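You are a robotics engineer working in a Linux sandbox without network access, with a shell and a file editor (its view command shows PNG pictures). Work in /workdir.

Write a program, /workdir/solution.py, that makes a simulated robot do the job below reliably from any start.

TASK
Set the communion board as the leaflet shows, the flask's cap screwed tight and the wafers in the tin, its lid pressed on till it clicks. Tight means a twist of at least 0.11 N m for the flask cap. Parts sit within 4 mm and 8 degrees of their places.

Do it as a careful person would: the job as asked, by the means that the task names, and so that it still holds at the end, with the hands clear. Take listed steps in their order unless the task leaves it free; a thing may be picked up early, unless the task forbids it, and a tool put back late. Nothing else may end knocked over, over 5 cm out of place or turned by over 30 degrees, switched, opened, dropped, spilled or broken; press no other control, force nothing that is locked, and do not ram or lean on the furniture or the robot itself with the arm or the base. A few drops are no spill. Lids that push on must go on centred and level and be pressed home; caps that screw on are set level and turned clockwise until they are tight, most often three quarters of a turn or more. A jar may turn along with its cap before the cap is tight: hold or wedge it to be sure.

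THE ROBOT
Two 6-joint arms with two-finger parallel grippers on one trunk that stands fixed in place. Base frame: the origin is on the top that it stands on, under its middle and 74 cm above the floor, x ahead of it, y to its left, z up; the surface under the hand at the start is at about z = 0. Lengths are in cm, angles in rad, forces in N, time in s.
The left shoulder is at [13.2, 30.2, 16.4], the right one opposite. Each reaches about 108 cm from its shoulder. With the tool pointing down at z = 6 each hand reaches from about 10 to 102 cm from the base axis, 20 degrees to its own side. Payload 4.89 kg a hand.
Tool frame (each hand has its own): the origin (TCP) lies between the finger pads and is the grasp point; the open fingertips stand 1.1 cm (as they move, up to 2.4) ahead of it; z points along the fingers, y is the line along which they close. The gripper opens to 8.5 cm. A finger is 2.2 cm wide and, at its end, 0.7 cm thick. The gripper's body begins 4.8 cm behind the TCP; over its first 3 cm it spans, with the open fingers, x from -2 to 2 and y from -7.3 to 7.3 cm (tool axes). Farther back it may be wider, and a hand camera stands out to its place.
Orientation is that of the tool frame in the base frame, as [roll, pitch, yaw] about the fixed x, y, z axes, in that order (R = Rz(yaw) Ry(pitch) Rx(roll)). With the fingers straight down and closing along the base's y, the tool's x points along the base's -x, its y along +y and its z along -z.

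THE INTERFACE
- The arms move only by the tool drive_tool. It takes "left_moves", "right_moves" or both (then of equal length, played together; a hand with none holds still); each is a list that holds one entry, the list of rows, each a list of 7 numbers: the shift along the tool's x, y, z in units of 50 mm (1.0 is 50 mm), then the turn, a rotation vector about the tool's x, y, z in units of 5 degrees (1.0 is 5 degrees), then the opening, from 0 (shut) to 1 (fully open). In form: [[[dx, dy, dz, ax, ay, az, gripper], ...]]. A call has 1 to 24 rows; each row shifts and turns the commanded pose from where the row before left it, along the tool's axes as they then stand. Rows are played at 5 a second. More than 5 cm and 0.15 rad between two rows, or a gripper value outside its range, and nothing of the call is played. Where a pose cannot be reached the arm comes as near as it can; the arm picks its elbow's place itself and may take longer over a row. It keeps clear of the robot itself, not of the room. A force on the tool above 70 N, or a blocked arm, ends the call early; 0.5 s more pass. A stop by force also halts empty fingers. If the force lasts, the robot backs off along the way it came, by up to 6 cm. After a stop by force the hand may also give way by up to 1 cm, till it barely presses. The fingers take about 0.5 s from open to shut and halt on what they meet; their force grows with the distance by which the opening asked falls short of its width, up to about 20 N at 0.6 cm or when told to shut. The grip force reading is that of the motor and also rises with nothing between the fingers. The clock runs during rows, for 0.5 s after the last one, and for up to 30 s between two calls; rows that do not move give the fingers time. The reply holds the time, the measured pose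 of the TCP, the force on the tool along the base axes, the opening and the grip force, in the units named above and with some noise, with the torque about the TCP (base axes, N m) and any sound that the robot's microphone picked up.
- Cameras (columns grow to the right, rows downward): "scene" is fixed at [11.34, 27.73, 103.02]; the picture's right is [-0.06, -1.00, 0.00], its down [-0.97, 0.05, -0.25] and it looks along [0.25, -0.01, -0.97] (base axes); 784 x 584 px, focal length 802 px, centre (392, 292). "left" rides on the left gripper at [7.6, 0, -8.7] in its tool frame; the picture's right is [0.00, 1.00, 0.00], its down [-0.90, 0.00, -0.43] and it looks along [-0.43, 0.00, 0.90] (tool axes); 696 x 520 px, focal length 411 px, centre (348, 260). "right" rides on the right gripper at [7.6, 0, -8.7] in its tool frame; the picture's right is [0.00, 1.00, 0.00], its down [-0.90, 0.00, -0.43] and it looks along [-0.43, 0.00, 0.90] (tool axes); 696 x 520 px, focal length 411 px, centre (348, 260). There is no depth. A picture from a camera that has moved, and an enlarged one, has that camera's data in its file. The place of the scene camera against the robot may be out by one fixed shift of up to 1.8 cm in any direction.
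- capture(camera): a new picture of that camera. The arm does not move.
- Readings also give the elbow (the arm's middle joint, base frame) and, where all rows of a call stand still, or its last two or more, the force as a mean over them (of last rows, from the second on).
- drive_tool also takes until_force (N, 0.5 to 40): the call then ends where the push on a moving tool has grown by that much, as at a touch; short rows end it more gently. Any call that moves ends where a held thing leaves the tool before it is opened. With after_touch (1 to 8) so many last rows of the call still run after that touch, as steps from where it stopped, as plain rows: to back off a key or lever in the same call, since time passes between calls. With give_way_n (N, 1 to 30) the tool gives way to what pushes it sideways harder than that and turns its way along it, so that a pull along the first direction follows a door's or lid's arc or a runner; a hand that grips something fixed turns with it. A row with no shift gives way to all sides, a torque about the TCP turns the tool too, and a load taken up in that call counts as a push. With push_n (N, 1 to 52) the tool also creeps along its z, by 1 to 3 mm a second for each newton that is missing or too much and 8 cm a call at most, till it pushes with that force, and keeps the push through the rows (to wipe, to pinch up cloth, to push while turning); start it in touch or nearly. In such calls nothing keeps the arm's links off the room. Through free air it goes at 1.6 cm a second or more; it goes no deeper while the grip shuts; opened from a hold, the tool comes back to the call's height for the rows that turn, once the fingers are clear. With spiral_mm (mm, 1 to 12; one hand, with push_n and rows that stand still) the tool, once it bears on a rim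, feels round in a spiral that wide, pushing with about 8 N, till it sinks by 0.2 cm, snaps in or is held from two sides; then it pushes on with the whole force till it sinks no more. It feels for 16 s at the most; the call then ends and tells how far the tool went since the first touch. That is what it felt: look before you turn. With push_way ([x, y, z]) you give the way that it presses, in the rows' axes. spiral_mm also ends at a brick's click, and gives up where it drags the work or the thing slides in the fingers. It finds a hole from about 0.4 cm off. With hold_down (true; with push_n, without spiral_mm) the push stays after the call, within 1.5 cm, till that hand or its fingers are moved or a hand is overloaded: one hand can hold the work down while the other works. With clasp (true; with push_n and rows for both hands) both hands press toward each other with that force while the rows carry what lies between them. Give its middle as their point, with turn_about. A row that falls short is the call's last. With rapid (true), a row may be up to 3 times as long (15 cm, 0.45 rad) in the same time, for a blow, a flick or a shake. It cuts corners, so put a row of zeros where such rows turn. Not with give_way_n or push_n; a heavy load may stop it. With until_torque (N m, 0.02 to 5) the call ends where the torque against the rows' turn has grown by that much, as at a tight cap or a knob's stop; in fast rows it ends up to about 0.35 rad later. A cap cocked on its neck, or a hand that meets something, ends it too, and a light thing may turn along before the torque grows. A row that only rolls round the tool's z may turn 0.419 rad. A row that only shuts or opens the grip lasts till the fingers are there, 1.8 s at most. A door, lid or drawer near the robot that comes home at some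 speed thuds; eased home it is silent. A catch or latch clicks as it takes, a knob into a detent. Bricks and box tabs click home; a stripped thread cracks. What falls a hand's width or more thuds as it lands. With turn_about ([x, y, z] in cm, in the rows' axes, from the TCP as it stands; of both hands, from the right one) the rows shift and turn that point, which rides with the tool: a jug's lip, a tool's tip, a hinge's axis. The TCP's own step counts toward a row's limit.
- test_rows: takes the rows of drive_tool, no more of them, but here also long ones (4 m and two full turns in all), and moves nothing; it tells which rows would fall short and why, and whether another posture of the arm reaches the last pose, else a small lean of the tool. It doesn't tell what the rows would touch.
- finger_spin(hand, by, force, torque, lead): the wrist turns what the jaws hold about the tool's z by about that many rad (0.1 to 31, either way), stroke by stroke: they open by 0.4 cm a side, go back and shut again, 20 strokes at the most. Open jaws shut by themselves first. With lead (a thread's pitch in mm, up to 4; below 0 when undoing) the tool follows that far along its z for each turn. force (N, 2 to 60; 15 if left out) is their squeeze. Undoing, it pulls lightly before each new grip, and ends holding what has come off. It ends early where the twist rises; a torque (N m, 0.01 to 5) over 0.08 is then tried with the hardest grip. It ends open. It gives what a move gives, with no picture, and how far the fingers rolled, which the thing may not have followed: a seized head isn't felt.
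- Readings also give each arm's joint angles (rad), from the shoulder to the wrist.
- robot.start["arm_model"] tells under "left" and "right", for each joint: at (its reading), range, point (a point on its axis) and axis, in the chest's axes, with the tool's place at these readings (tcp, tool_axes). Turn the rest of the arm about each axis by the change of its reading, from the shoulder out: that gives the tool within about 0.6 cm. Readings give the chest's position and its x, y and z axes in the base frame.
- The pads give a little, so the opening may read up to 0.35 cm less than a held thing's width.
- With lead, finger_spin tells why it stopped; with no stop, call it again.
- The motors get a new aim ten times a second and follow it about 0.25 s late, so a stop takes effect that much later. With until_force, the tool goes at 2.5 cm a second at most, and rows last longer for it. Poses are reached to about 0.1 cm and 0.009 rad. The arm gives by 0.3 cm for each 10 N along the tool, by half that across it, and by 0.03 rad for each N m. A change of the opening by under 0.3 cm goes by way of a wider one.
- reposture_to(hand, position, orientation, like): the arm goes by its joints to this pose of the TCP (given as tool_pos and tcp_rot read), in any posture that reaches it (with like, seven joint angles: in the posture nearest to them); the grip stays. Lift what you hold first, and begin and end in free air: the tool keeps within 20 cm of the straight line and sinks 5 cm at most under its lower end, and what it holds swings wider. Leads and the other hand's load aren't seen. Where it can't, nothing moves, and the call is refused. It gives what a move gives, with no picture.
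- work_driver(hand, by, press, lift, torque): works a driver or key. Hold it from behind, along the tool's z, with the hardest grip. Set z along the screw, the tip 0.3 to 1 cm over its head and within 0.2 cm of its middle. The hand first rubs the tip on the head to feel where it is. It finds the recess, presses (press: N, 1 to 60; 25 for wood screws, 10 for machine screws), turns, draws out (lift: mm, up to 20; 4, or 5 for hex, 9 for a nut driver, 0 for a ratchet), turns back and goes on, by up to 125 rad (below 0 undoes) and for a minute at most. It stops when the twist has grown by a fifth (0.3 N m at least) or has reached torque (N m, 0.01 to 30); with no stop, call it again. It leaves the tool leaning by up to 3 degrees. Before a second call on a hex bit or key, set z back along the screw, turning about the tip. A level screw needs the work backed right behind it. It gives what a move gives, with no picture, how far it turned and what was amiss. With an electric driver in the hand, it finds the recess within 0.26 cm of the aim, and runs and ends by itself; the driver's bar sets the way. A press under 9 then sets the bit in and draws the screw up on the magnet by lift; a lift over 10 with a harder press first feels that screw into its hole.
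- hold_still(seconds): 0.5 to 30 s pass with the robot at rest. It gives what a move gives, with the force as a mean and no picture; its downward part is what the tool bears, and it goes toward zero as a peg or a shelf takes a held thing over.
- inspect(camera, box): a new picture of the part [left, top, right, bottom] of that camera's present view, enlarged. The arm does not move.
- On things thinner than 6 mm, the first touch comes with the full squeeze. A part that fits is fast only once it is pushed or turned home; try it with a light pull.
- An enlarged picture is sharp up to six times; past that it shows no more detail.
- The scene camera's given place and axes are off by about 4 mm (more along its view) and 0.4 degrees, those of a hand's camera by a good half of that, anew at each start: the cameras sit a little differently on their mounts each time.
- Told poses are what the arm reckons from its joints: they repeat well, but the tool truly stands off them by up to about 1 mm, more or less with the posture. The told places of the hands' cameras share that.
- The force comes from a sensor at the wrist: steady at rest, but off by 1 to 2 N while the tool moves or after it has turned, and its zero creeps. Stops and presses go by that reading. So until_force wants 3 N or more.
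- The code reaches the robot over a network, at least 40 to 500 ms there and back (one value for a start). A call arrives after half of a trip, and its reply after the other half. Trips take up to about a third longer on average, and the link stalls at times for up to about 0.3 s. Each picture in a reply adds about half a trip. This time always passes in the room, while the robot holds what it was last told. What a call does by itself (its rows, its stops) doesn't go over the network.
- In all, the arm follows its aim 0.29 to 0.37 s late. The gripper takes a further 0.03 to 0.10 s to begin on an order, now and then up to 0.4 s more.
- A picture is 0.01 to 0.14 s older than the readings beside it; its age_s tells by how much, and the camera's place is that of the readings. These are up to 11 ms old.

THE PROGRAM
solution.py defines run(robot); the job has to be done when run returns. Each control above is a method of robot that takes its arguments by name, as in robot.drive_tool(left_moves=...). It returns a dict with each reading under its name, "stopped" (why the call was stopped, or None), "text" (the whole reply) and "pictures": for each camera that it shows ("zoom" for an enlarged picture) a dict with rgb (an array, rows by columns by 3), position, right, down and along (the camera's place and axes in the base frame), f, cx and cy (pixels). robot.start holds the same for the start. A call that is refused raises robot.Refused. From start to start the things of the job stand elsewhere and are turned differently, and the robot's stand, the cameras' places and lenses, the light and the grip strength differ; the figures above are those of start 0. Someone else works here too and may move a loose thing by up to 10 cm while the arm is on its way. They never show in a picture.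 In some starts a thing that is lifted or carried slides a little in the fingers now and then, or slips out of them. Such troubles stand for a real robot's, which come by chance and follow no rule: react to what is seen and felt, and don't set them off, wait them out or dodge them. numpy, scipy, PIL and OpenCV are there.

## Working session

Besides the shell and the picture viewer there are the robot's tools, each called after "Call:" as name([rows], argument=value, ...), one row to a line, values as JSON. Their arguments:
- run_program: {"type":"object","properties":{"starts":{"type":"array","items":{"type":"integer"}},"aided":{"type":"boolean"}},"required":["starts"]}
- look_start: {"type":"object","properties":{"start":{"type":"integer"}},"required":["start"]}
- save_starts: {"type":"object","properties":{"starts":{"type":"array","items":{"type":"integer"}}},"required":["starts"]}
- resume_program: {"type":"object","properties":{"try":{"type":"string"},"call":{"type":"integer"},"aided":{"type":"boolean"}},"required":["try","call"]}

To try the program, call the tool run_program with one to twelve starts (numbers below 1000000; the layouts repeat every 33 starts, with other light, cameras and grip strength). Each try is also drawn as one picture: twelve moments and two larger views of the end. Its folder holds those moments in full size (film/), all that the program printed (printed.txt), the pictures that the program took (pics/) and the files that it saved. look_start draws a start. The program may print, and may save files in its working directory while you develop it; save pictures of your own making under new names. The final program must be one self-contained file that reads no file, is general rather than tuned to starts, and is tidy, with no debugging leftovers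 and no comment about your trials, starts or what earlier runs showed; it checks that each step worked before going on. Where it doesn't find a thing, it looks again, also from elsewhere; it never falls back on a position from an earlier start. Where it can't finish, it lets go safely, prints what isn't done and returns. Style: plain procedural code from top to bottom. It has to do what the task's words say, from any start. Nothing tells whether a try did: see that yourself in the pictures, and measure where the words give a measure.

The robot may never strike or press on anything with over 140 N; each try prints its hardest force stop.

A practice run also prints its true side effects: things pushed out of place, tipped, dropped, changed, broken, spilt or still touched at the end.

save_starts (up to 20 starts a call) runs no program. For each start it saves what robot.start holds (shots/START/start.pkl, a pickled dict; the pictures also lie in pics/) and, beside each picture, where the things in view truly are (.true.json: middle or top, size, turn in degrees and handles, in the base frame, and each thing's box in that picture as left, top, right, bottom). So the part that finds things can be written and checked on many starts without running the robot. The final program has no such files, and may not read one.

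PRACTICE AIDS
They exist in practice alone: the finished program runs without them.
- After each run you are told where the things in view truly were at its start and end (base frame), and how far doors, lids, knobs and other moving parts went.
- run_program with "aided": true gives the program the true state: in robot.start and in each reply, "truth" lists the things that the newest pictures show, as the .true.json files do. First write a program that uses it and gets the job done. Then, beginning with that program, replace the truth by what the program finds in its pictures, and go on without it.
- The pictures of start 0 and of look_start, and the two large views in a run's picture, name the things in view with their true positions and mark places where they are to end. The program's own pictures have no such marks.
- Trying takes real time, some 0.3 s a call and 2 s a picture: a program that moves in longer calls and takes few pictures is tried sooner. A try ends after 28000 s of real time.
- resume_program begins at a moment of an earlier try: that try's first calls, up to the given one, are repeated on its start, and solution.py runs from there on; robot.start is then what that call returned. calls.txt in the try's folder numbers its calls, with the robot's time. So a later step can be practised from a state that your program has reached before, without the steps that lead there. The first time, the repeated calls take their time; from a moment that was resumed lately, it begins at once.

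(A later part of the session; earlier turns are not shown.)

```bash
cd /workdir && cat src/6_stock.py
```

```text
# ---------------------------------------------------------------- keeping track of things

def look(cell, hand):
    view = view_of(cell, hand, cell["robot"].capture(camera=hand)["pictures"][hand])
    if not cell["load"]:
        carve(cell, view)
        cell["views"] = cell["views"][-12:] + [view]
    return view


def loose_parts(cell, kind=""):
    return [thing for thing in cell["things"]
            if thing["kind"] in GRIP and "step" not in thing and thing["kind"].endswith(kind)]


def missing_kinds(cell):
    have = [name_of(thing["kind"]) for thing in [*cell["things"], *cell["load"].values()]]
    return [kind for kind in GRIP if have.count(kind) < sum(step[0] == kind for step in STEPS)]


def seat_pose(cell, step):
    _, place, foot, _ = step
    board = cell["board"]["pose"]
    return np.array([*placed(board, [[*place, foot]])[0], board[3], 0])


def seated_part(cell, step, hand):
    """A step's part as it sits when it has just been set in its place.  A cover has yet to be made fast."""
    pose = raised(seat_pose(cell, step), THREAD_LENGTH * (step[0] == "cap"))
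    return {"kind": step[0], "pose": pose, "step": step, "set by": hand, "fast": step[0] not in COVERS}


def part_of(cell, step):
    return next((thing for thing in cell["things"] if thing.get("step") == step), None)


def open_steps(cell):
    done = [thing["step"] for thing in cell["things"] if thing.get("fast")]
    return [step for step in STEPS if step not in done]


def set_board(cell, pose):
    """Note where the board is, and with it what has been set on it."""
    cell["board"]["pose"] = pose * [1, 1, 1, 1, 0]
    for thing in cell["things"]:
        if "step" in thing:
            thing["pose"][[0, 1, 3]] = seat_pose(cell, thing["step"])[[0, 1, 3]]


def open_ground(cell, near=None):
    """Points of the table and the board where a part could rest: not inside a wide stretch of unknown clutter."""
    low, high = WORK_AREA if near is None else (near[:2] - 22, near[:2] + 22)
    ground = ground_grid(low, high, 0.25, 0).reshape(-1, 3)
    bare = ndimage.grey_closing(np.float32(cell["clutter"][0] == 0), 11)
    ground = ground[ndimage.map_coordinates(bare, (ground[:, :2] - WORK_AREA[0]).T, order=1) > 0.9]
    return ground + BOARD_TOP * UP * (distance_to("board", cell["board"]["pose"], ground + UP) < 0)[:, None]


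def take_stock(cell, near=None):
    """Look through the recent pictures for the parts that are missing.  One that fell may lie, or be in its place.

    The best match that is not good enough is kept as a hunch.
    """
    chart_clutter(cell)
    cell.pop("hunch", None)
    ground, found = open_ground(cell, near), []
    for kind in missing_kinds(cell):
        fell = kind in cell["fallen"]
        points = ground[fell | (ground[:, 2] == 0)]
        ways = [*LYING.items(), *[(shape, 0.0) for shape in UPTURNED]]
        ways = [(kind, 0.0)] + [(shape, tilt) for shape, tilt in ways if fell and name_of(shape) == kind]
        for shape, tilt in ways if len(points) else ():
            found += [(score, weight, {"kind": shape, "pose": pose})
                      for score, weight, pose in candidates(cell["views"], shape, points, tilt)]
        for step in {step[1]: step for step in open_steps(cell)[::-1]}.values():
            if fell and step[0] == kind and not part_of(cell, step):
                thing = seated_part(cell, step, cell["worker"])
                scores, weights = likeness(cell["views"], kind, thing["pose"], nearby(0.25), cell["things"])
                found.append((scores.max(), weights.max() + 0.5, thing))
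    for score, weight, thing in sorted(found, key=lambda entry: -entry[0]):
        kind, pose = thing["kind"], thing["pose"]
        apart = thing_gaps(cell["things"], carried(pose, np.pad(core_of(kind), [(0, 0), (0, 1)]))).min()
        if kind == "cap" and pose[4] < 0.1 and has_hole(cell["views"], kind, pose):
            continue
        needed = KIT[kind]["match"] if abs(pose[4]) < 0.1 else KIT[kind].get("lying match", 0.45)
        if name_of(kind) not in missing_kinds(cell) or apart < -0.1 and "step" not in thing:
            continue
        if weight > 0.7 and score > needed + 0.15 * max(1.5 - weight, 0):
            cell["things"].append(thing)
            cell["seen"].add(name_of(kind))
        elif score > 0.85 * needed:
            cell.setdefault("hunch", pose)
    chart_clutter(cell)


def lose(cell, thing, upset=False):
    """A part is not where it was; until it is found again, the ground round that place counts as taken."""
    cell["things"], cell["views"], cell["last place"] = others_than(cell, thing), [], thing["pose"]
    if upset:
        cell["fallen"].add(name_of(thing["kind"]))
    around = np.linalg.norm(ground_grid(*WORK_AREA, 1.0, 0)[..., :2] - thing["pose"][:2], axis=-1) < 13
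    cell["clutter"][1, around] = np.maximum(cell["clutter"][1, around], np.ceil(height_of(thing["kind"])))
    chart_clutter(cell)


def look_down_on(cell, place, height, roll):
    """A picture of a place from above, by whichever hand can take it, the wrist turned about this far."""
    for hand in sorted(SIDE, key=lambda hand: hand != cell["worker"]):
        try:
            return look_with(cell, hand, place, height, roll)
        except Setback:
            continue
    raise Setback(f"no hand can look at {np.round(place[:2])}")


def look_with(cell, hand, place, height, roll):
    level = np.arange(-12, 13, 4)
    shifts = np.array(list(product(level, level, (0, 3, 8), (0, -0.5, 0.5), [0])))
    poses = shifts + [place[0], place[1], height, 0, 0]
    poses[:, 3] += posture(cell, hand, poses)["heading"] + roll
    if hand not in cell["load"]:
        cell["gap"][hand] = WIDE_OPEN
    go_to_best(cell, hand, poses, np.linalg.norm(shifts * [0.3, 0.3, 0.3, 3, 0], axis=1))
    return look(cell, hand)


def search(cell, kinds):
    """Look from more and more places, first where a part was or seemed to be, till none of these kinds is missing."""
    near = cell.pop("last place", cell.pop("hunch", None))
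    for roll in () if near is None else (0.0, 2.1, -2.1):
        with suppress(Setback):
            look_down_on(cell, near, 24, roll)
        if roll:
            cell["fallen"].update(kinds)
        if len(cell["views"]) > 1:
            take_stock(cell, near)
        if not set(kinds) & set(missing_kinds(cell)):
            return
    everywhere = LOOKOUTS + [("right", pose, 2.6) for pose in OVERVIEW]
    for hand, pose, heading in everywhere if cell["vain searches"] < 2 else ():
        cell["gap"][hand] = WIDE_OPEN
        with suppress(Setback):
            park = park_pose(cell, OTHER[hand], np.clip(heading, *swing_range(cell, OTHER[hand])))
            go_to(cell, hand, np.array(pose, float), park)
            look(cell, hand)
            take_stock(cell)
        if not set(kinds) & set(missing_kinds(cell)):
            return
        cell["fallen"].update(missing_kinds(cell))
    cell["vain searches"] += 1
    raise Setback("not found: " + ", ".join(missing_kinds(cell)))


def recognise(cell, view, thing, extra=(), reach=1.0):
    """Fit a known thing to a new picture: its pose, whether it matches there, and whether it is well in sight."""
    kind, others, shifts = thing["kind"], [*others_than(cell, thing), *extra], nearby(reach)
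    scores = likeness([view], kind, thing["pose"], shifts, others)[0] - 0.1 * np.linalg.norm(shifts, axis=1)
    pose = thing["pose"] + [*shifts[scores.argmax()], 0, 0]
    spread = (0.2, 0.2, 0.05 if kind == "board" else 0.001, 0.1, 0.001)
    reaches = (2.5, 1.5, 1.5) if len(turns_of(kind, pose)) > 2 else (8, 5, 3, 2, 1.5)
    pose = fit_pose([view], kind, pose, spread, reaches=reaches, others=others)
    score, weight = likeness([view], kind, pose, others=others)
    return pose, score[0] > 0.8 * KIT[kind]["match"], weight[0] > 1.3


def check_surroundings(cell, view, target):
    """Measure a part from a close picture, and see that the things round it are still there.  Raises if not."""
    pose, matches, _ = recognise(cell, view, target)
    gone = [] if matches else [target]
    for thing in [cell["board"], *loose_parts(cell)]:
        sight = view["position"] - middle_of(thing["kind"], thing["pose"])
        if thing is not target and thing["kind"] not in cell["doubted"] and np.hypot(*sight[:2]) < 1.2 * sight[2]:
            _, matches, well_seen = recognise(cell, view, thing)
            if well_seen and not matches:
                gone.append(thing)
                cell["doubted"].add(thing["kind"])
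    for thing in gone:
        relocate_board(cell) if thing is cell["board"] else lose(cell, thing)
    if gone:
        cell["views"].append(view)
        carve(cell, view)
        raise Setback(f"the {gone[0]['kind']} did not show where last seen")
    target["pose"] = pose


def is_seated(cell, view, thing):
    pose, matches, _ = recognise(cell, view, thing)
    return matches and np.linalg.norm(pose[:2] - thing["pose"][:2]) < (0.6 if thing["kind"] == "wafers" else 0.4)


def check_board(cell):
    """Look the board over.  A part that shows in its place from none of three sides has to be found and set again."""
    doubtful = list({thing["step"][1]: thing for thing in cell["things"] if "step" in thing}.values())
    for roll in (0.0, 2.1, -2.1):
        view = look_down_on(cell, (doubtful[0] if roll else cell["board"])["pose"], 20, roll)
        pose, matches, _ = recognise(cell, view, cell["board"])
        set_board(cell, pose) if matches else relocate_board(cell)
        doubtful = [thing for thing in doubtful if not is_seated(cell, view, thing)]
        if not doubtful:
            return
    for thing in doubtful:
        lose(cell, thing, upset=True)
    check_board(cell)


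def relocate_board(cell):
    views = []
    for roll in (0.0, 2.1, -2.1):
        views.append(look_down_on(cell, cell["board"]["pose"], 28, roll))
        pose, score = find_board(views)
        if score > KIT["board"]["match"]:
            set_board(cell, pose)
            return
    raise Setback("the board is not to be seen")


def fit_mount(cell, views, values, reaches):
    """Refine the board's pose together with the camera's shift and turn on its mount."""
    return fit(lambda trial: [(remounted(view, trial[5:]), "board", trial[:5]) for view in views], values,
               [1, 1, 0.05, 0.1, 0.001, 0.3, 0.3, 0.3, 0.006, 0.006, 0.006], reaches, others_than(cell, cell["board"]))


def calibrate(cell, hand):
    """Find how a hand's camera really sits on its mount, from pictures of the board with the wrist turned 3 ways."""
    board = cell["board"]
    views = [look_with(cell, hand, board["pose"], z, roll) for roll, z in ((2.1, 16), (0, 14), (-2.1, 16))]
    seeming = np.concatenate([recognise(cell, view, board, reach=2.0)[0][:3] for view in views])
    effects = np.concatenate([np.hstack([np.eye(3, 2), -view["axes"]]) for view in views])
    x, y, *shift = np.linalg.lstsq(effects, seeming, rcond=None)[0]
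    values = fit_mount(cell, views, [x, y, *board["pose"][2:], *shift, 0, 0, 0], (12, 8, 6, 4, 2.5, 1.5))
    for view in views:
        if likeness([remounted(view, values[5:])], "board", values[:5], others=others_than(cell, board))[0] < 0.55:
            relocate_board(cell)
            raise Setback("the board did not show where last seen")
    values = fit_mount(cell, [view for view in cell["views"] if view["camera"] == hand], values, (2.5, 1.5, 1.5))
    cell["mount"][hand] = values[5:]
    cell["views"] = [remounted(view, cell["mount"].get(view["camera"], np.zeros(6))) for view in cell["views"]]
    set_board(cell, values[:5])


def survey(cell):
    """Lift the left hand out of the way, look the table over with the right, and find the board and the parts."""
    cell["things"], cell["views"] = [], []
    chart_clutter(cell)
    travel(cell, "left", park_pose(cell, "left", heading_of(cell, "left")))
    for pose in OVERVIEW:
        with suppress(Setback):
            travel(cell, "right", np.array(pose, float))
            look(cell, "right")
    if not cell["views"]:
        raise Setback("the table cannot be looked over")
    pose, score = find_board(cell["views"])
    if score < KIT["board"]["match"]:
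        raise Setback("the board is not to be seen")
    cell["board"] = {"kind": "board", "pose": pose}
    cell["things"] = [cell["board"]]
    chart_clutter(cell)
    calibrate(cell, "right")
    take_stock(cell)
```

```bash
cd /workdir && cat src/7_job.py
```

```text
# ---------------------------------------------------------------- picking up and setting down

def seat_goal(cell, step):
    """A part's place on the board.  Covers are put on with the hand upright."""
    kind, _, _, rim = step
    pose = seated_part(cell, step, None)["pose"]
    return {"step": step, "poses": turns_of(kind, pose), "costs": 0.0, "rim": rim, "lift": rim - pose[2] + HOVER,
            "ledge": 0.0 if kind in COVERS else rim, "tilts": (-0.1, 0.1) if kind in COVERS else (-0.6, 1.1)}


def table_goal(cell, kind, near, tilt=0.0):
    """Free places on the table, not far off, where the right hand has room to take a part again by its top end."""
    spots = ground_grid(*WORK_AREA, 2.0, 0).reshape(-1, 3)
    balls = np.column_stack([spots + 2.5 * UP, np.full(len(spots), radius_of(kind))])[:, None]
    room = np.minimum(thing_gaps(cell["things"], balls).min(0), clutter_gap(cell, balls - [0, 0, 2.5, 0]) - 1)
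    left, right, way = (np.linalg.norm(spots[:, :2] - point[:2], axis=1) for point in (*cell["base"].values(), near))
    free = (room > 1.5) & (left > 22) & (right > 35) & (right < EASY_REACH)
    costs = np.where(free, 0.06 * way + 0.6 * (5 - room), np.inf)
    poses, prices = [], []
    while len(poses) < 6 and np.isfinite(costs.min()):
        spot = spots[costs.argmin()]
        poses.append([resting(kind, *spot, yaw, tilt) for yaw in np.arange(0, 2 * np.pi, np.pi / 8)])
        prices += [costs.min()] * len(poses[-1])
        costs[np.linalg.norm(spots - spot, axis=1) < 7] = np.inf
    if not poses:
        raise Setback("there is no free place on the table")
    poses = np.concatenate(poses)
    beyond = carried(poses, np.array([[0, 0, height_of(kind) + 7, 4]])) + [0, 0, 4, 0]
    room = np.minimum(thing_gaps(cell["things"], beyond).min(0), clutter_gap(cell, beyond))
    return {"step": None, "poses": poses, "costs": prices + 0.8 * (5 - room), "lift": 1.2, "ledge": 0.0,
            "tilts": (-0.8, 1.6)}


def close_on(cell, hand, kind, grasp, room):
    """Feel down round a part and grip it.  If that fails, the hand opens and goes back up."""
    width, trouble = GRIP[kind][0], f"the fingers met something on the way down to the {kind}"
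    if not move(cell, hand, grasp, step=0.5, until_force=6):
        move_exactly(cell, hand, grasp)
        set_gap(cell, hand, GENTLE_GAP.get(kind, 0))
        if is_holding(cell, hand) and abs(finger_gap(cell, hand) - width) < 0.35:
            return
        set_gap(cell, hand, width + room)
        trouble = f"the fingers did not close on the {kind}"
    move(cell, hand, raised(grasp, 4.0))
    raise Setback(trouble)


def pick_up(cell, thing, plan):
    """Take a last look at a part, grip it and lift it.  A second try at the same spot will prefer another grip."""
    hand, kind, hold = plan["hand"], thing["kind"], plan["hold"]
    lift = look_lift(kind, thing["pose"], plan["pick"])
    cell["gap"][hand] = GRIP[kind][0] + GRIP_ROOM
    go_to(cell, hand, raised(plan["pick"], lift), plan["park"])
    before = thing["pose"]
    check_surroundings(cell, look(cell, hand), thing)
    change = (thing["pose"] - before) * [1, 1, 1, len(turns_of(kind, before)) <= 2, 0]
    if np.linalg.norm(change[:2]) > 0.6:
        raise Setback(f"the {kind} showed a little off the place last seen")
    grasp = unwound(cell, hand, hand_for(part_at(plan["pick"], hold) + change, hold))[0]
    cell["shunned"][hand].append(grasp)
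    if not robot_agrees(cell, hand, steps_to(hand_pose(cell, hand), grasp, 1.0)):
        raise Setback(f"the {hand} hand cannot get down to the {kind}")
    move(cell, hand, raised(grasp, lift - 1.5))
    cell["handled"] = True
    try:
        close_on(cell, hand, kind, grasp, GRIP_ROOM)
    except Setback:
        lose(cell, thing, upset=True)
        raise
    cell["things"], cell["views"] = others_than(cell, thing), []
    short = (grasp - hand_pose(cell, hand))[:3] @ axes_of(grasp)
    cell["load"][hand] = {"kind": kind, "hold": hold + [short[0], 0, short[2], 0, 0]}
    check_hold(cell, hand, look(cell, hand), GRIPPED)
    if move(cell, hand, raised(grasp, 1.0), step=0.5, rest=0):
        raise Setback(f"the {kind} could not be lifted")


def held_likeness(view, kind, pose, shifts):
    """How well the edges, across and along the fingers alike, agree with a held part at this pose plus each shift.

    Colour does not count: from so close, polished metal takes on that of what is under it.
    """
    points, normals = outline(view, kind, pose)
    moved = placed(pose, points) + shifts[:, None]
    shown = in_sight(view, moved) | (abs(points[:, 1]) < GRIP[kind][0] / 2 + 0.01)
    return ((edge_agreement(view, moved, normals) * shown) @ normals ** 2 / (shown @ normals ** 2 + 0.5)).mean(1)


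def likeliest_hold(view, here, load, prices):
    """How well a held part can be made to match the picture, and its pose in the hand at that."""
    kind, contact, guesses = load["kind"], np.array([0, 0, -GRIP[load["kind"]][1], 0, 0]), []
    slides = 0.05 * np.array(list(product(range(-14, 15), range(-3, 4), range(-10 - int(6 * height_of(kind)), 4))))
    for swing in 0.06 * np.arange(-12, 13):
        costs = np.minimum(abs(slides), 1) @ prices[:3] + abs(swing) * prices[3]
        shifts, costs = slides[costs < 0.18] @ axes_of(here * [1, 1, 1, 1, 0]).T, costs[costs < 0.18]
        if len(shifts):
            pivot = hand_for(load["hold"], contact) + [0, 0, 0, 0, swing]
            scores = held_likeness(view, kind, part_at(here, part_at(pivot, contact)), shifts) - costs
            guesses.append((scores.max(), *pivot[:3] + shifts[scores.argmax()] @ axes_of(here), *pivot[3:]))
    score, *pivot = max(guesses)
    return score, part_at(np.array(pivot), contact)


def check_hold(cell, hand, view, prices):
    """Measure how the part sits in the fingers."""
    load, here = cell["load"][hand], hand_pose(cell, hand)
    score, hold = likeliest_hold(view, here, load, prices)
    if score < 0.7 * max(load.setdefault("score", score), KIT[load["kind"]]["match"]):
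        other_score, other = likeliest_hold(view, here, load, UPSET)
        score, hold = (other_score, other) if other_score > score + 0.05 else (score, hold)
    if score < 0.2:
        raise Setback(f"the {load['kind']} did not sit properly in the fingers")
    load["hold"] = hold


def carry_to(cell, hand, goal):
    """Take the held part to above the best of its goal's poses that there is a way to.  Returns that pose's index."""
    kind, hold = cell["load"][hand]["kind"], cell["load"][hand]["hold"]
    poses, costs, gap, lift = landing_station(cell, hand, kind, landing_poses(kind, hold, goal), goal)
    for _ in range(8):
        if not (choice := choose(cell, hand, [(poses, costs, gap, lift)])):
            break
        above = raised(poses[choice[2][0]], goal["lift"] + 1.2 + SAG * height_of(kind))
        if route := find_route(cell, hand, above):
            travel(cell, hand, above, route)
            return choice[2][0]
        costs[abs(wrap(poses[:, 3] - above[3])) < 0.7] = np.inf
    raise Setback(f"there is no way to set the {kind} down")


def line_up(cell, hand, goal):
    """Bring the held part just above its goal, by what the camera shows of both.  Returns the hand's landing pose."""
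    load, index = cell["load"][hand], carry_to(cell, hand, goal)
    kind, board_checked = load["kind"], False
    for _ in range(6):
        view = look(cell, hand)
        check_hold(cell, hand, view, CARRIED)
        if goal["step"]:
            held = {"kind": kind, "pose": part_at(hand_pose(cell, hand), load["hold"])}
            pose, matches, _ = recognise(cell, view, cell["board"], [held])
            if matches:
                set_board(cell, pose)
            elif not board_checked:
                relocate_board(cell)
                index, board_checked = carry_to(cell, hand, seat_goal(cell, goal["step"])), True
                continue
            goal = seat_goal(cell, goal["step"])
        landing = unwound(cell, hand, landing_poses(kind, load["hold"], goal)[index])[0]
        error = raised(landing, goal["lift"]) - hand_pose(cell, hand)
        if np.linalg.norm(error[:3]) < 0.3 and abs(error[4]) < 0.05:
            move_exactly(cell, hand, raised(landing, goal["lift"] - 0.6))
            return landing
        move_exactly(cell, hand, raised(landing, goal["lift"]))
    raise Setback(f"the {kind} could not be lined up")


def lower(cell, hand, goal):
    """Ease the held part down into its place.  If it bears on the rim instead, see how it sits and feel it in."""
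    load = cell["load"][hand]
    enough = 0.25 if load["kind"] in COVERS else 1.0
    for tried in range(4):
        landing = line_up(cell, hand, goal)
        touched = move(cell, hand, raised(landing, -0.2), step=0.15, until_force=4)
        if touched and goal["step"] and 0.3 < depth_in(cell, hand, goal) < enough:
            touched = move(cell, hand, raised(landing, -0.2), step=0.15, until_force=6)
        if tried and touched and depth_in(cell, hand, goal) < enough and is_holding(cell, hand):
            down = -UP @ hand_frame(cell, hand)[1] @ TOOL_TO_HAND
            play(cell, hand, rest=8, push_n=5, spiral_mm=3, push_way=down.tolist())
        if not is_holding(cell, hand):
            raise Setback(f"the {load['kind']} slipped out of the fingers")
        if not touched or not goal["step"] or depth_in(cell, hand, goal) > enough:
            return
        rise = np.clip(depth_in(cell, hand, goal), -1, 1) * UP
        load["hold"] = load["hold"] + [*rise @ hand_frame(cell, hand)[1], 0, 0]
        move_exactly(cell, hand, raised(landing, goal["lift"] + 0.5))
        check_hold(cell, hand, look(cell, hand), BUMPED)
    raise Setback(f"the {load['kind']} did not go into place")


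def depth_in(cell, hand, goal):
    """How far the held part's foot has gone down past the rim."""
    return goal["rim"] - part_at(hand_pose(cell, hand), cell["load"][hand]["hold"])[2]


def draw_back(cell, hand, thing):
    """Raise the fingers till they are clear of a part's top."""
    here = hand_pose(cell, hand)
    goal = raised(here, max(look_lift(thing["kind"], thing["pose"], here), 0))
    if move(cell, hand, goal, step=1.5, rest=2):
        move(cell, hand, goal, step=1.5, rest=2)


def let_go(cell, hand):
    """Open the fingers and draw them up.  Returns the part as a loose thing."""
    load = cell["load"].pop(hand)
    thing = {"kind": load["kind"], "pose": part_at(hand_pose(cell, hand), load["hold"])}
    cell["things"].append(thing)
    set_gap(cell, hand, release_gap(thing["kind"]))
    draw_back(cell, hand, thing)
    return thing


def set_aside(cell, hand, goal):
    """Put the held part on the table.  An upturned part that has been laid down is from then on a lying one."""
    lower(cell, hand, goal)
    thing = let_go(cell, hand)
    kind, pose = thing["kind"], thing["pose"]
    pose[[2, 4]] = goal["poses"][0, [2, 4]]
    thing["set aside at"] = pose[4]
    if kind in UPTURNED and is_lying(thing):
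        kind, middle = name_of(kind), middle_of(kind, pose)
        thing.update(kind=kind, pose=resting(kind, *middle[:2], yaw=pose[3] + np.pi * (pose[4] > 0), tilt=LYING[kind]))


# ---------------------------------------------------------------- the cap and the lid

def roll_room(cell, hand, cap):
    """How far the hand can turn, clockwise and the other way, both here and down on the cap."""
    here, gap, room = hand_pose(cell, hand), release_gap("cap"), []
    things = [thing for thing in cell["things"] if thing["kind"] not in ("flask", "cap")]
    drop = hand_for(cap["pose"], hold_for("cap", 0.0, []))[2] - here[2]
    for way in (-1, 1):
        poses = here + np.outer(np.arange(0, 6, 0.1), [0, 0, 0, way, 0])
        clear = thing_gaps(things, moving_balls(cell, hand, raised(poses, drop), gap)).min(0) > 0.5
        for up in (0, drop):
            apart = self_clearance(cell, hand, raised(poses, up), gap, hand_pose(cell, OTHER[hand]))
            clear &= apart > min(SELF_MARGIN, apart[0] - 0.05)
        room.append(max(0.1 * np.cumprod(clear).sum() - 0.25, 0))
    if sum(room) < 0.5:
        cell["shunned"][hand].append(here)
        raise Setback("there is no room to turn the cap")
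    return room


def roll_rows(angle, step):
    """Rows that turn the hand clockwise about its own axis."""
    count = int(abs(angle) / step) + 1
    return [[0, 0, 0, 0, 0, np.degrees(angle / count) / 5]] * count


def run_down(cell, hand, cap, least):
    """Turn the cap clockwise, stroke by stroke, till it sinks no more.  A light push keeps the flask still."""
    seat, turned = seat_pose(cell, cap["step"]), 0.0
    while turned < least + 2.5:
        set_gap(cell, hand, release_gap("cap"))
        play(cell, hand, roll_rows(-roll_room(cell, hand, cap)[1], 0.4))
        grip = hand_for(cap["pose"], hold_for("cap", 0.0, []))
        grip[3] = hand_pose(cell, hand)[3]
        close_on(cell, hand, "cap", grip, RELEASE_ROOM)
        stroke = roll_room(cell, hand, cap)[0] / (2 * np.pi)
        play(cell, hand, rest=3, push_n=7)
        height = hand_pose(cell, hand)[2]
        play(cell, hand, roll_rows(2 * np.pi * stroke, 0.25), push_n=7)
        sank = height - hand_pose(cell, hand)[2]
        turned += max(stroke, 0.1)
        cap["pose"][2] = max(cap["pose"][2] - THREAD_PITCH * stroke, seat[2])
        if turned > least and sank < 0.5 * THREAD_PITCH * stroke:
            break
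    set_gap(cell, hand, release_gap("cap"))
    draw_back(cell, hand, cap)


def touch_top(cell, hand, cover, gap):
    """Set the fingertips on the middle of a cover."""
    pose = raised(cover["pose"], height_of(cover["kind"]) + tip_ahead(gap))
    pose[3], cell["gap"][hand] = hand_pose(cell, hand)[3], gap
    move(cell, hand, raised(pose, 1.2), step=0.5)
    move_exactly(cell, hand, raised(pose, 0.8))
    if not move(cell, hand, raised(pose, -0.8), step=0.12, until_force=4):
        raise Setback(f"the {cover['kind']} is not under the fingers")


def tighten(cell, hand, cap):
    """Wedge the flask down in its recess by pressing on the cap, and turn.  Returns whether the cap bore the twist."""
    clockwise, back = roll_room(cell, hand, cap)
    play(cell, hand, roll_rows(-np.clip(1.2 - clockwise, 0, back), 0.4))
    touch_top(cell, hand, cap, 1.0)
    play(cell, hand, rest=6, push_n=45)
    stopped = play(cell, hand, roll_rows(min(0.95, clockwise + back), 0.04), push_n=45, until_torque=TIGHT)
    play(cell, hand, [[0, 0, -0.1, 0, 0, 0]] * 5)
    draw_back(cell, hand, cap)
    return "torque" in (stopped or "")


def screw_tight(cell, hand, cap):
    for least in (2.5, 0.5, 0.5):
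        run_down(cell, hand, cap, least)
        if tighten(cell, hand, cap):
            return
    raise Setback("the cap does not come tight")


def press_home(cell, hand, lid):
    """Press the lid with the fingertips and listen for its click."""
    for force in (25, 45):
        touch_top(cell, hand, lid, 2.5)
        play(cell, hand, rest=6, push_n=force)
        play(cell, hand, [[0, 0, -0.1, 0, 0, 0]] * 5)
        draw_back(cell, hand, lid)
        if "snap" in cell["heard"] or "click" in cell["heard"]:
            return
    raise Setback("the lid did not click")


def fasten(cell, cover):
    """Screw or press a cover that has been set on, with the hand upright over it."""
    kind, hand = cover["kind"], cover["set by"]
    poses = hand_for(turns_of(kind, cover["pose"]), hold_for(kind, 0.0, []))
    lift, cell["gap"][hand] = look_lift(kind, cover["pose"], poses), release_gap(kind)
    if np.linalg.norm(hand_pose(cell, hand)[:3] - raised(poses[0], lift)[:3]) > 1:
        go_to_best(cell, hand, poses, lift=lift)
        if not is_seated(cell, look(cell, hand), cover):
            raise Setback(f"the {kind} does not sit in its place")
    (screw_tight if kind == "cap" else press_home)(cell, hand, cover)
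    cover["fast"] = True


# ---------------------------------------------------------------- the job

def recast(thing, kind):
    """Take a cross that stands upright as its other kind.  Returns whether the thing was one."""
    fits = {thing["kind"], kind} == {"cross", "flat cross"} and abs(thing["pose"][4]) < 0.1
    if fits:
        thing.update(kind=kind, pose=thing["pose"] * [1, 1, 1, 1, 0] + [0, 0, 0, np.pi / 2, 0])
    return fits


def plan_aside(cell, thing, tilt=0.0, limit=np.inf):
    """A trip to a free place on the table, unless the part has just been set down like that.

    As a last resort the cross is gripped by the ends of its bar.
    """
    if thing.get("set aside at") == tilt:
        return None
    plan = plan_trip(cell, thing, table_goal(cell, thing["kind"], thing["pose"], tilt), limit)
    if plan is None and limit == np.inf and recast(thing, "flat cross"):
        return plan_aside(cell, thing)
    return plan


def detours(thing):
    """The tilts at which a part may be put on the table on its way to the board, each with its cost."""
    if thing["kind"] in UPTURNED:
        lying = np.pi - LYING[name_of(thing["kind"])]
        return [(DETOUR, -lying), (DETOUR, lying), (3 * DETOUR, 0.0)]
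    return [(DETOUR, 0.0)] + [(2 * DETOUR, LYING[thing["kind"]])] * int(is_lying(thing))


def plan_step(cell, step):
    """The next trip toward a step: straight to the board, else by way of the table, else to make room."""
    kind, best, limit = step[0], None, np.inf
    parts = loose_parts(cell, kind)
    for thing in loose_parts(cell):
        recast(thing, "cross")
    for thing in parts:
        if thing["kind"] == kind and (plan := plan_trip(cell, thing, seat_goal(cell, step), limit)):
            best, limit = (thing, plan), plan["cost"]
    for thing in parts:
        for detour, tilt in detours(thing):
            if limit > detour + 1 and (plan := plan_aside(cell, thing, tilt, limit - detour)):
                best, limit = (thing, plan), plan["cost"] + detour
    if best:
        return best
    places = np.array([parts[0]["pose"][:2], seat_pose(cell, step)[:2], cell["base"]["left"][:2]])
    neighbours = [(np.linalg.norm(places - thing["pose"][:2], axis=1).min() - 1.5 * height_of(thing["kind"]), thing)
                  for thing in loose_parts(cell)]
    for apart, thing in sorted(neighbours, key=lambda entry: entry[0]):
        if apart < 9 and (plan := plan_aside(cell, thing)):
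            return thing, plan
    lose(cell, parts[0])
    raise Setback(f"no hand can get at the {kind}")


def make_trip(cell, step):
    """Carry one part: the step's own to its place, where it is then seen to sit, or any out of the way."""
    chart_clutter(cell)
    thing, plan = plan_step(cell, step)
    hand = plan["hand"]
    if hand not in cell["mount"]:
        calibrate(cell, hand)
        return
    pick_up(cell, thing, plan)
    if not plan["goal"]["step"]:
        set_aside(cell, hand, plan["goal"])
        return
    cell["heard"] = ""
    lower(cell, hand, seat_goal(cell, step))
    thing = let_go(cell, hand)
    thing.update(seated_part(cell, step, hand))
    if not is_seated(cell, look(cell, hand), thing):
        raise Setback(f"the {step[0]} did not show in place")


def find_lost(cell):
    if "last place" in cell:
        with suppress(Setback):
            search(cell, missing_kinds(cell))


def gather(cell):
    """While the left arm is still free to swing, it brings over the parts that the right one can hardly reach."""
    find_lost(cell)
    if "left" not in cell["mount"]:
        calibrate(cell, "left")
    for thing in loose_parts(cell):
        far = np.linalg.norm(thing["pose"][:2] - cell["base"]["right"][:2]) > EASY_REACH + 4
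        if far and (plan := plan_aside(cell, thing)):
            pick_up(cell, thing, plan)
            set_aside(cell, plan["hand"], plan["goal"])


def do_step(cell, step):
    find_lost(cell)
    while not part_of(cell, step):
        make_trip(cell, step) if loose_parts(cell, step[0]) else search(cell, [step[0]])
    if not part_of(cell, step)["fast"]:
        cell["handled"] = True
        fasten(cell, part_of(cell, step))
    cell["handled"] = False


def recover(cell):
    """After a setback, stand whatever is still held on the table, and find out what has been dropped or upset."""
    for hand, load in list(cell["load"].items()):
        for _ in range(3):
            if hand in cell["load"] and is_holding(cell, hand):
                with suppress(Setback):
                    set_aside(cell, hand, table_goal(cell, load["kind"], hand_pose(cell, hand)))
        if hand in cell["load"] and is_holding(cell, hand):
            with suppress(Setback):
                move(cell, hand, hand_pose(cell, hand) * [1, 1, 0, 1, 1], step=0.3, until_force=4)
        if hand in cell["load"]:
            lose(cell, let_go(cell, hand), upset=True)
    if cell.pop("handled", False):
        check_board(cell)


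def attempt(cell, action, *arguments):
    """Carry an action out, or tidy up after its setback.  Returns whether it worked."""
    try:
        action(cell, *arguments)
        return True
    except Setback as setback:
        print(f"Setback: {setback}.")
        with suppress(Setback):
            recover(cell)
        return False


def withdraw(cell):
    hand = cell["worker"]
    for _, place in parking_places(cell, hand):
        with suppress(Setback):
            return travel(cell, hand, place)


def run(robot):
    start = robot.start
    cell = {"robot": robot, "reading": start, "heard": "", "worker": "right", "load": {}, "mount": {}, "tints": {},
            "things": [], "views": [], "seen": set(), "fallen": set(), "doubted": set(), "vain searches": 0,
            "gap": dict.fromkeys(SIDE, WIDE_OPEN), "shunned": {hand: [] for hand in SIDE},
            "base": {hand: np.add(start["arm_model"][hand]["point"][0], start["chest position"]) for hand in SIDE},
            "clutter": np.array([ground_grid(*WORK_AREA, 1.0, z)[..., 2] for z in (CLUTTER_TOP, 0)])}
    cell["first heading"] = heading_of(cell, "left")
    if not any(attempt(cell, survey) for _ in range(3)):
        print("Nothing is done: the board was not found.")
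        return
    if missing_kinds(cell):
        attempt(cell, search, missing_kinds(cell))
    if bars_left_arm(cell):
        any(attempt(cell, gather) for _ in range(4))
    tries_left = {step[1]: TRIES for step in STEPS}
    for _ in range(3):
        while steps := [step for step in open_steps(cell) if tries_left[step[1]]]:
            if not attempt(cell, do_step, steps[0]):
                tries_left[steps[0][1]] -= 1
        undone = open_steps(cell)
        if attempt(cell, check_board) and open_steps(cell) == undone:
            break
    withdraw(cell)
    undone = ", ".join(step[0] for step in open_steps(cell))
    print(f"Not done: {undone}." if undone else "The board is set.")
```

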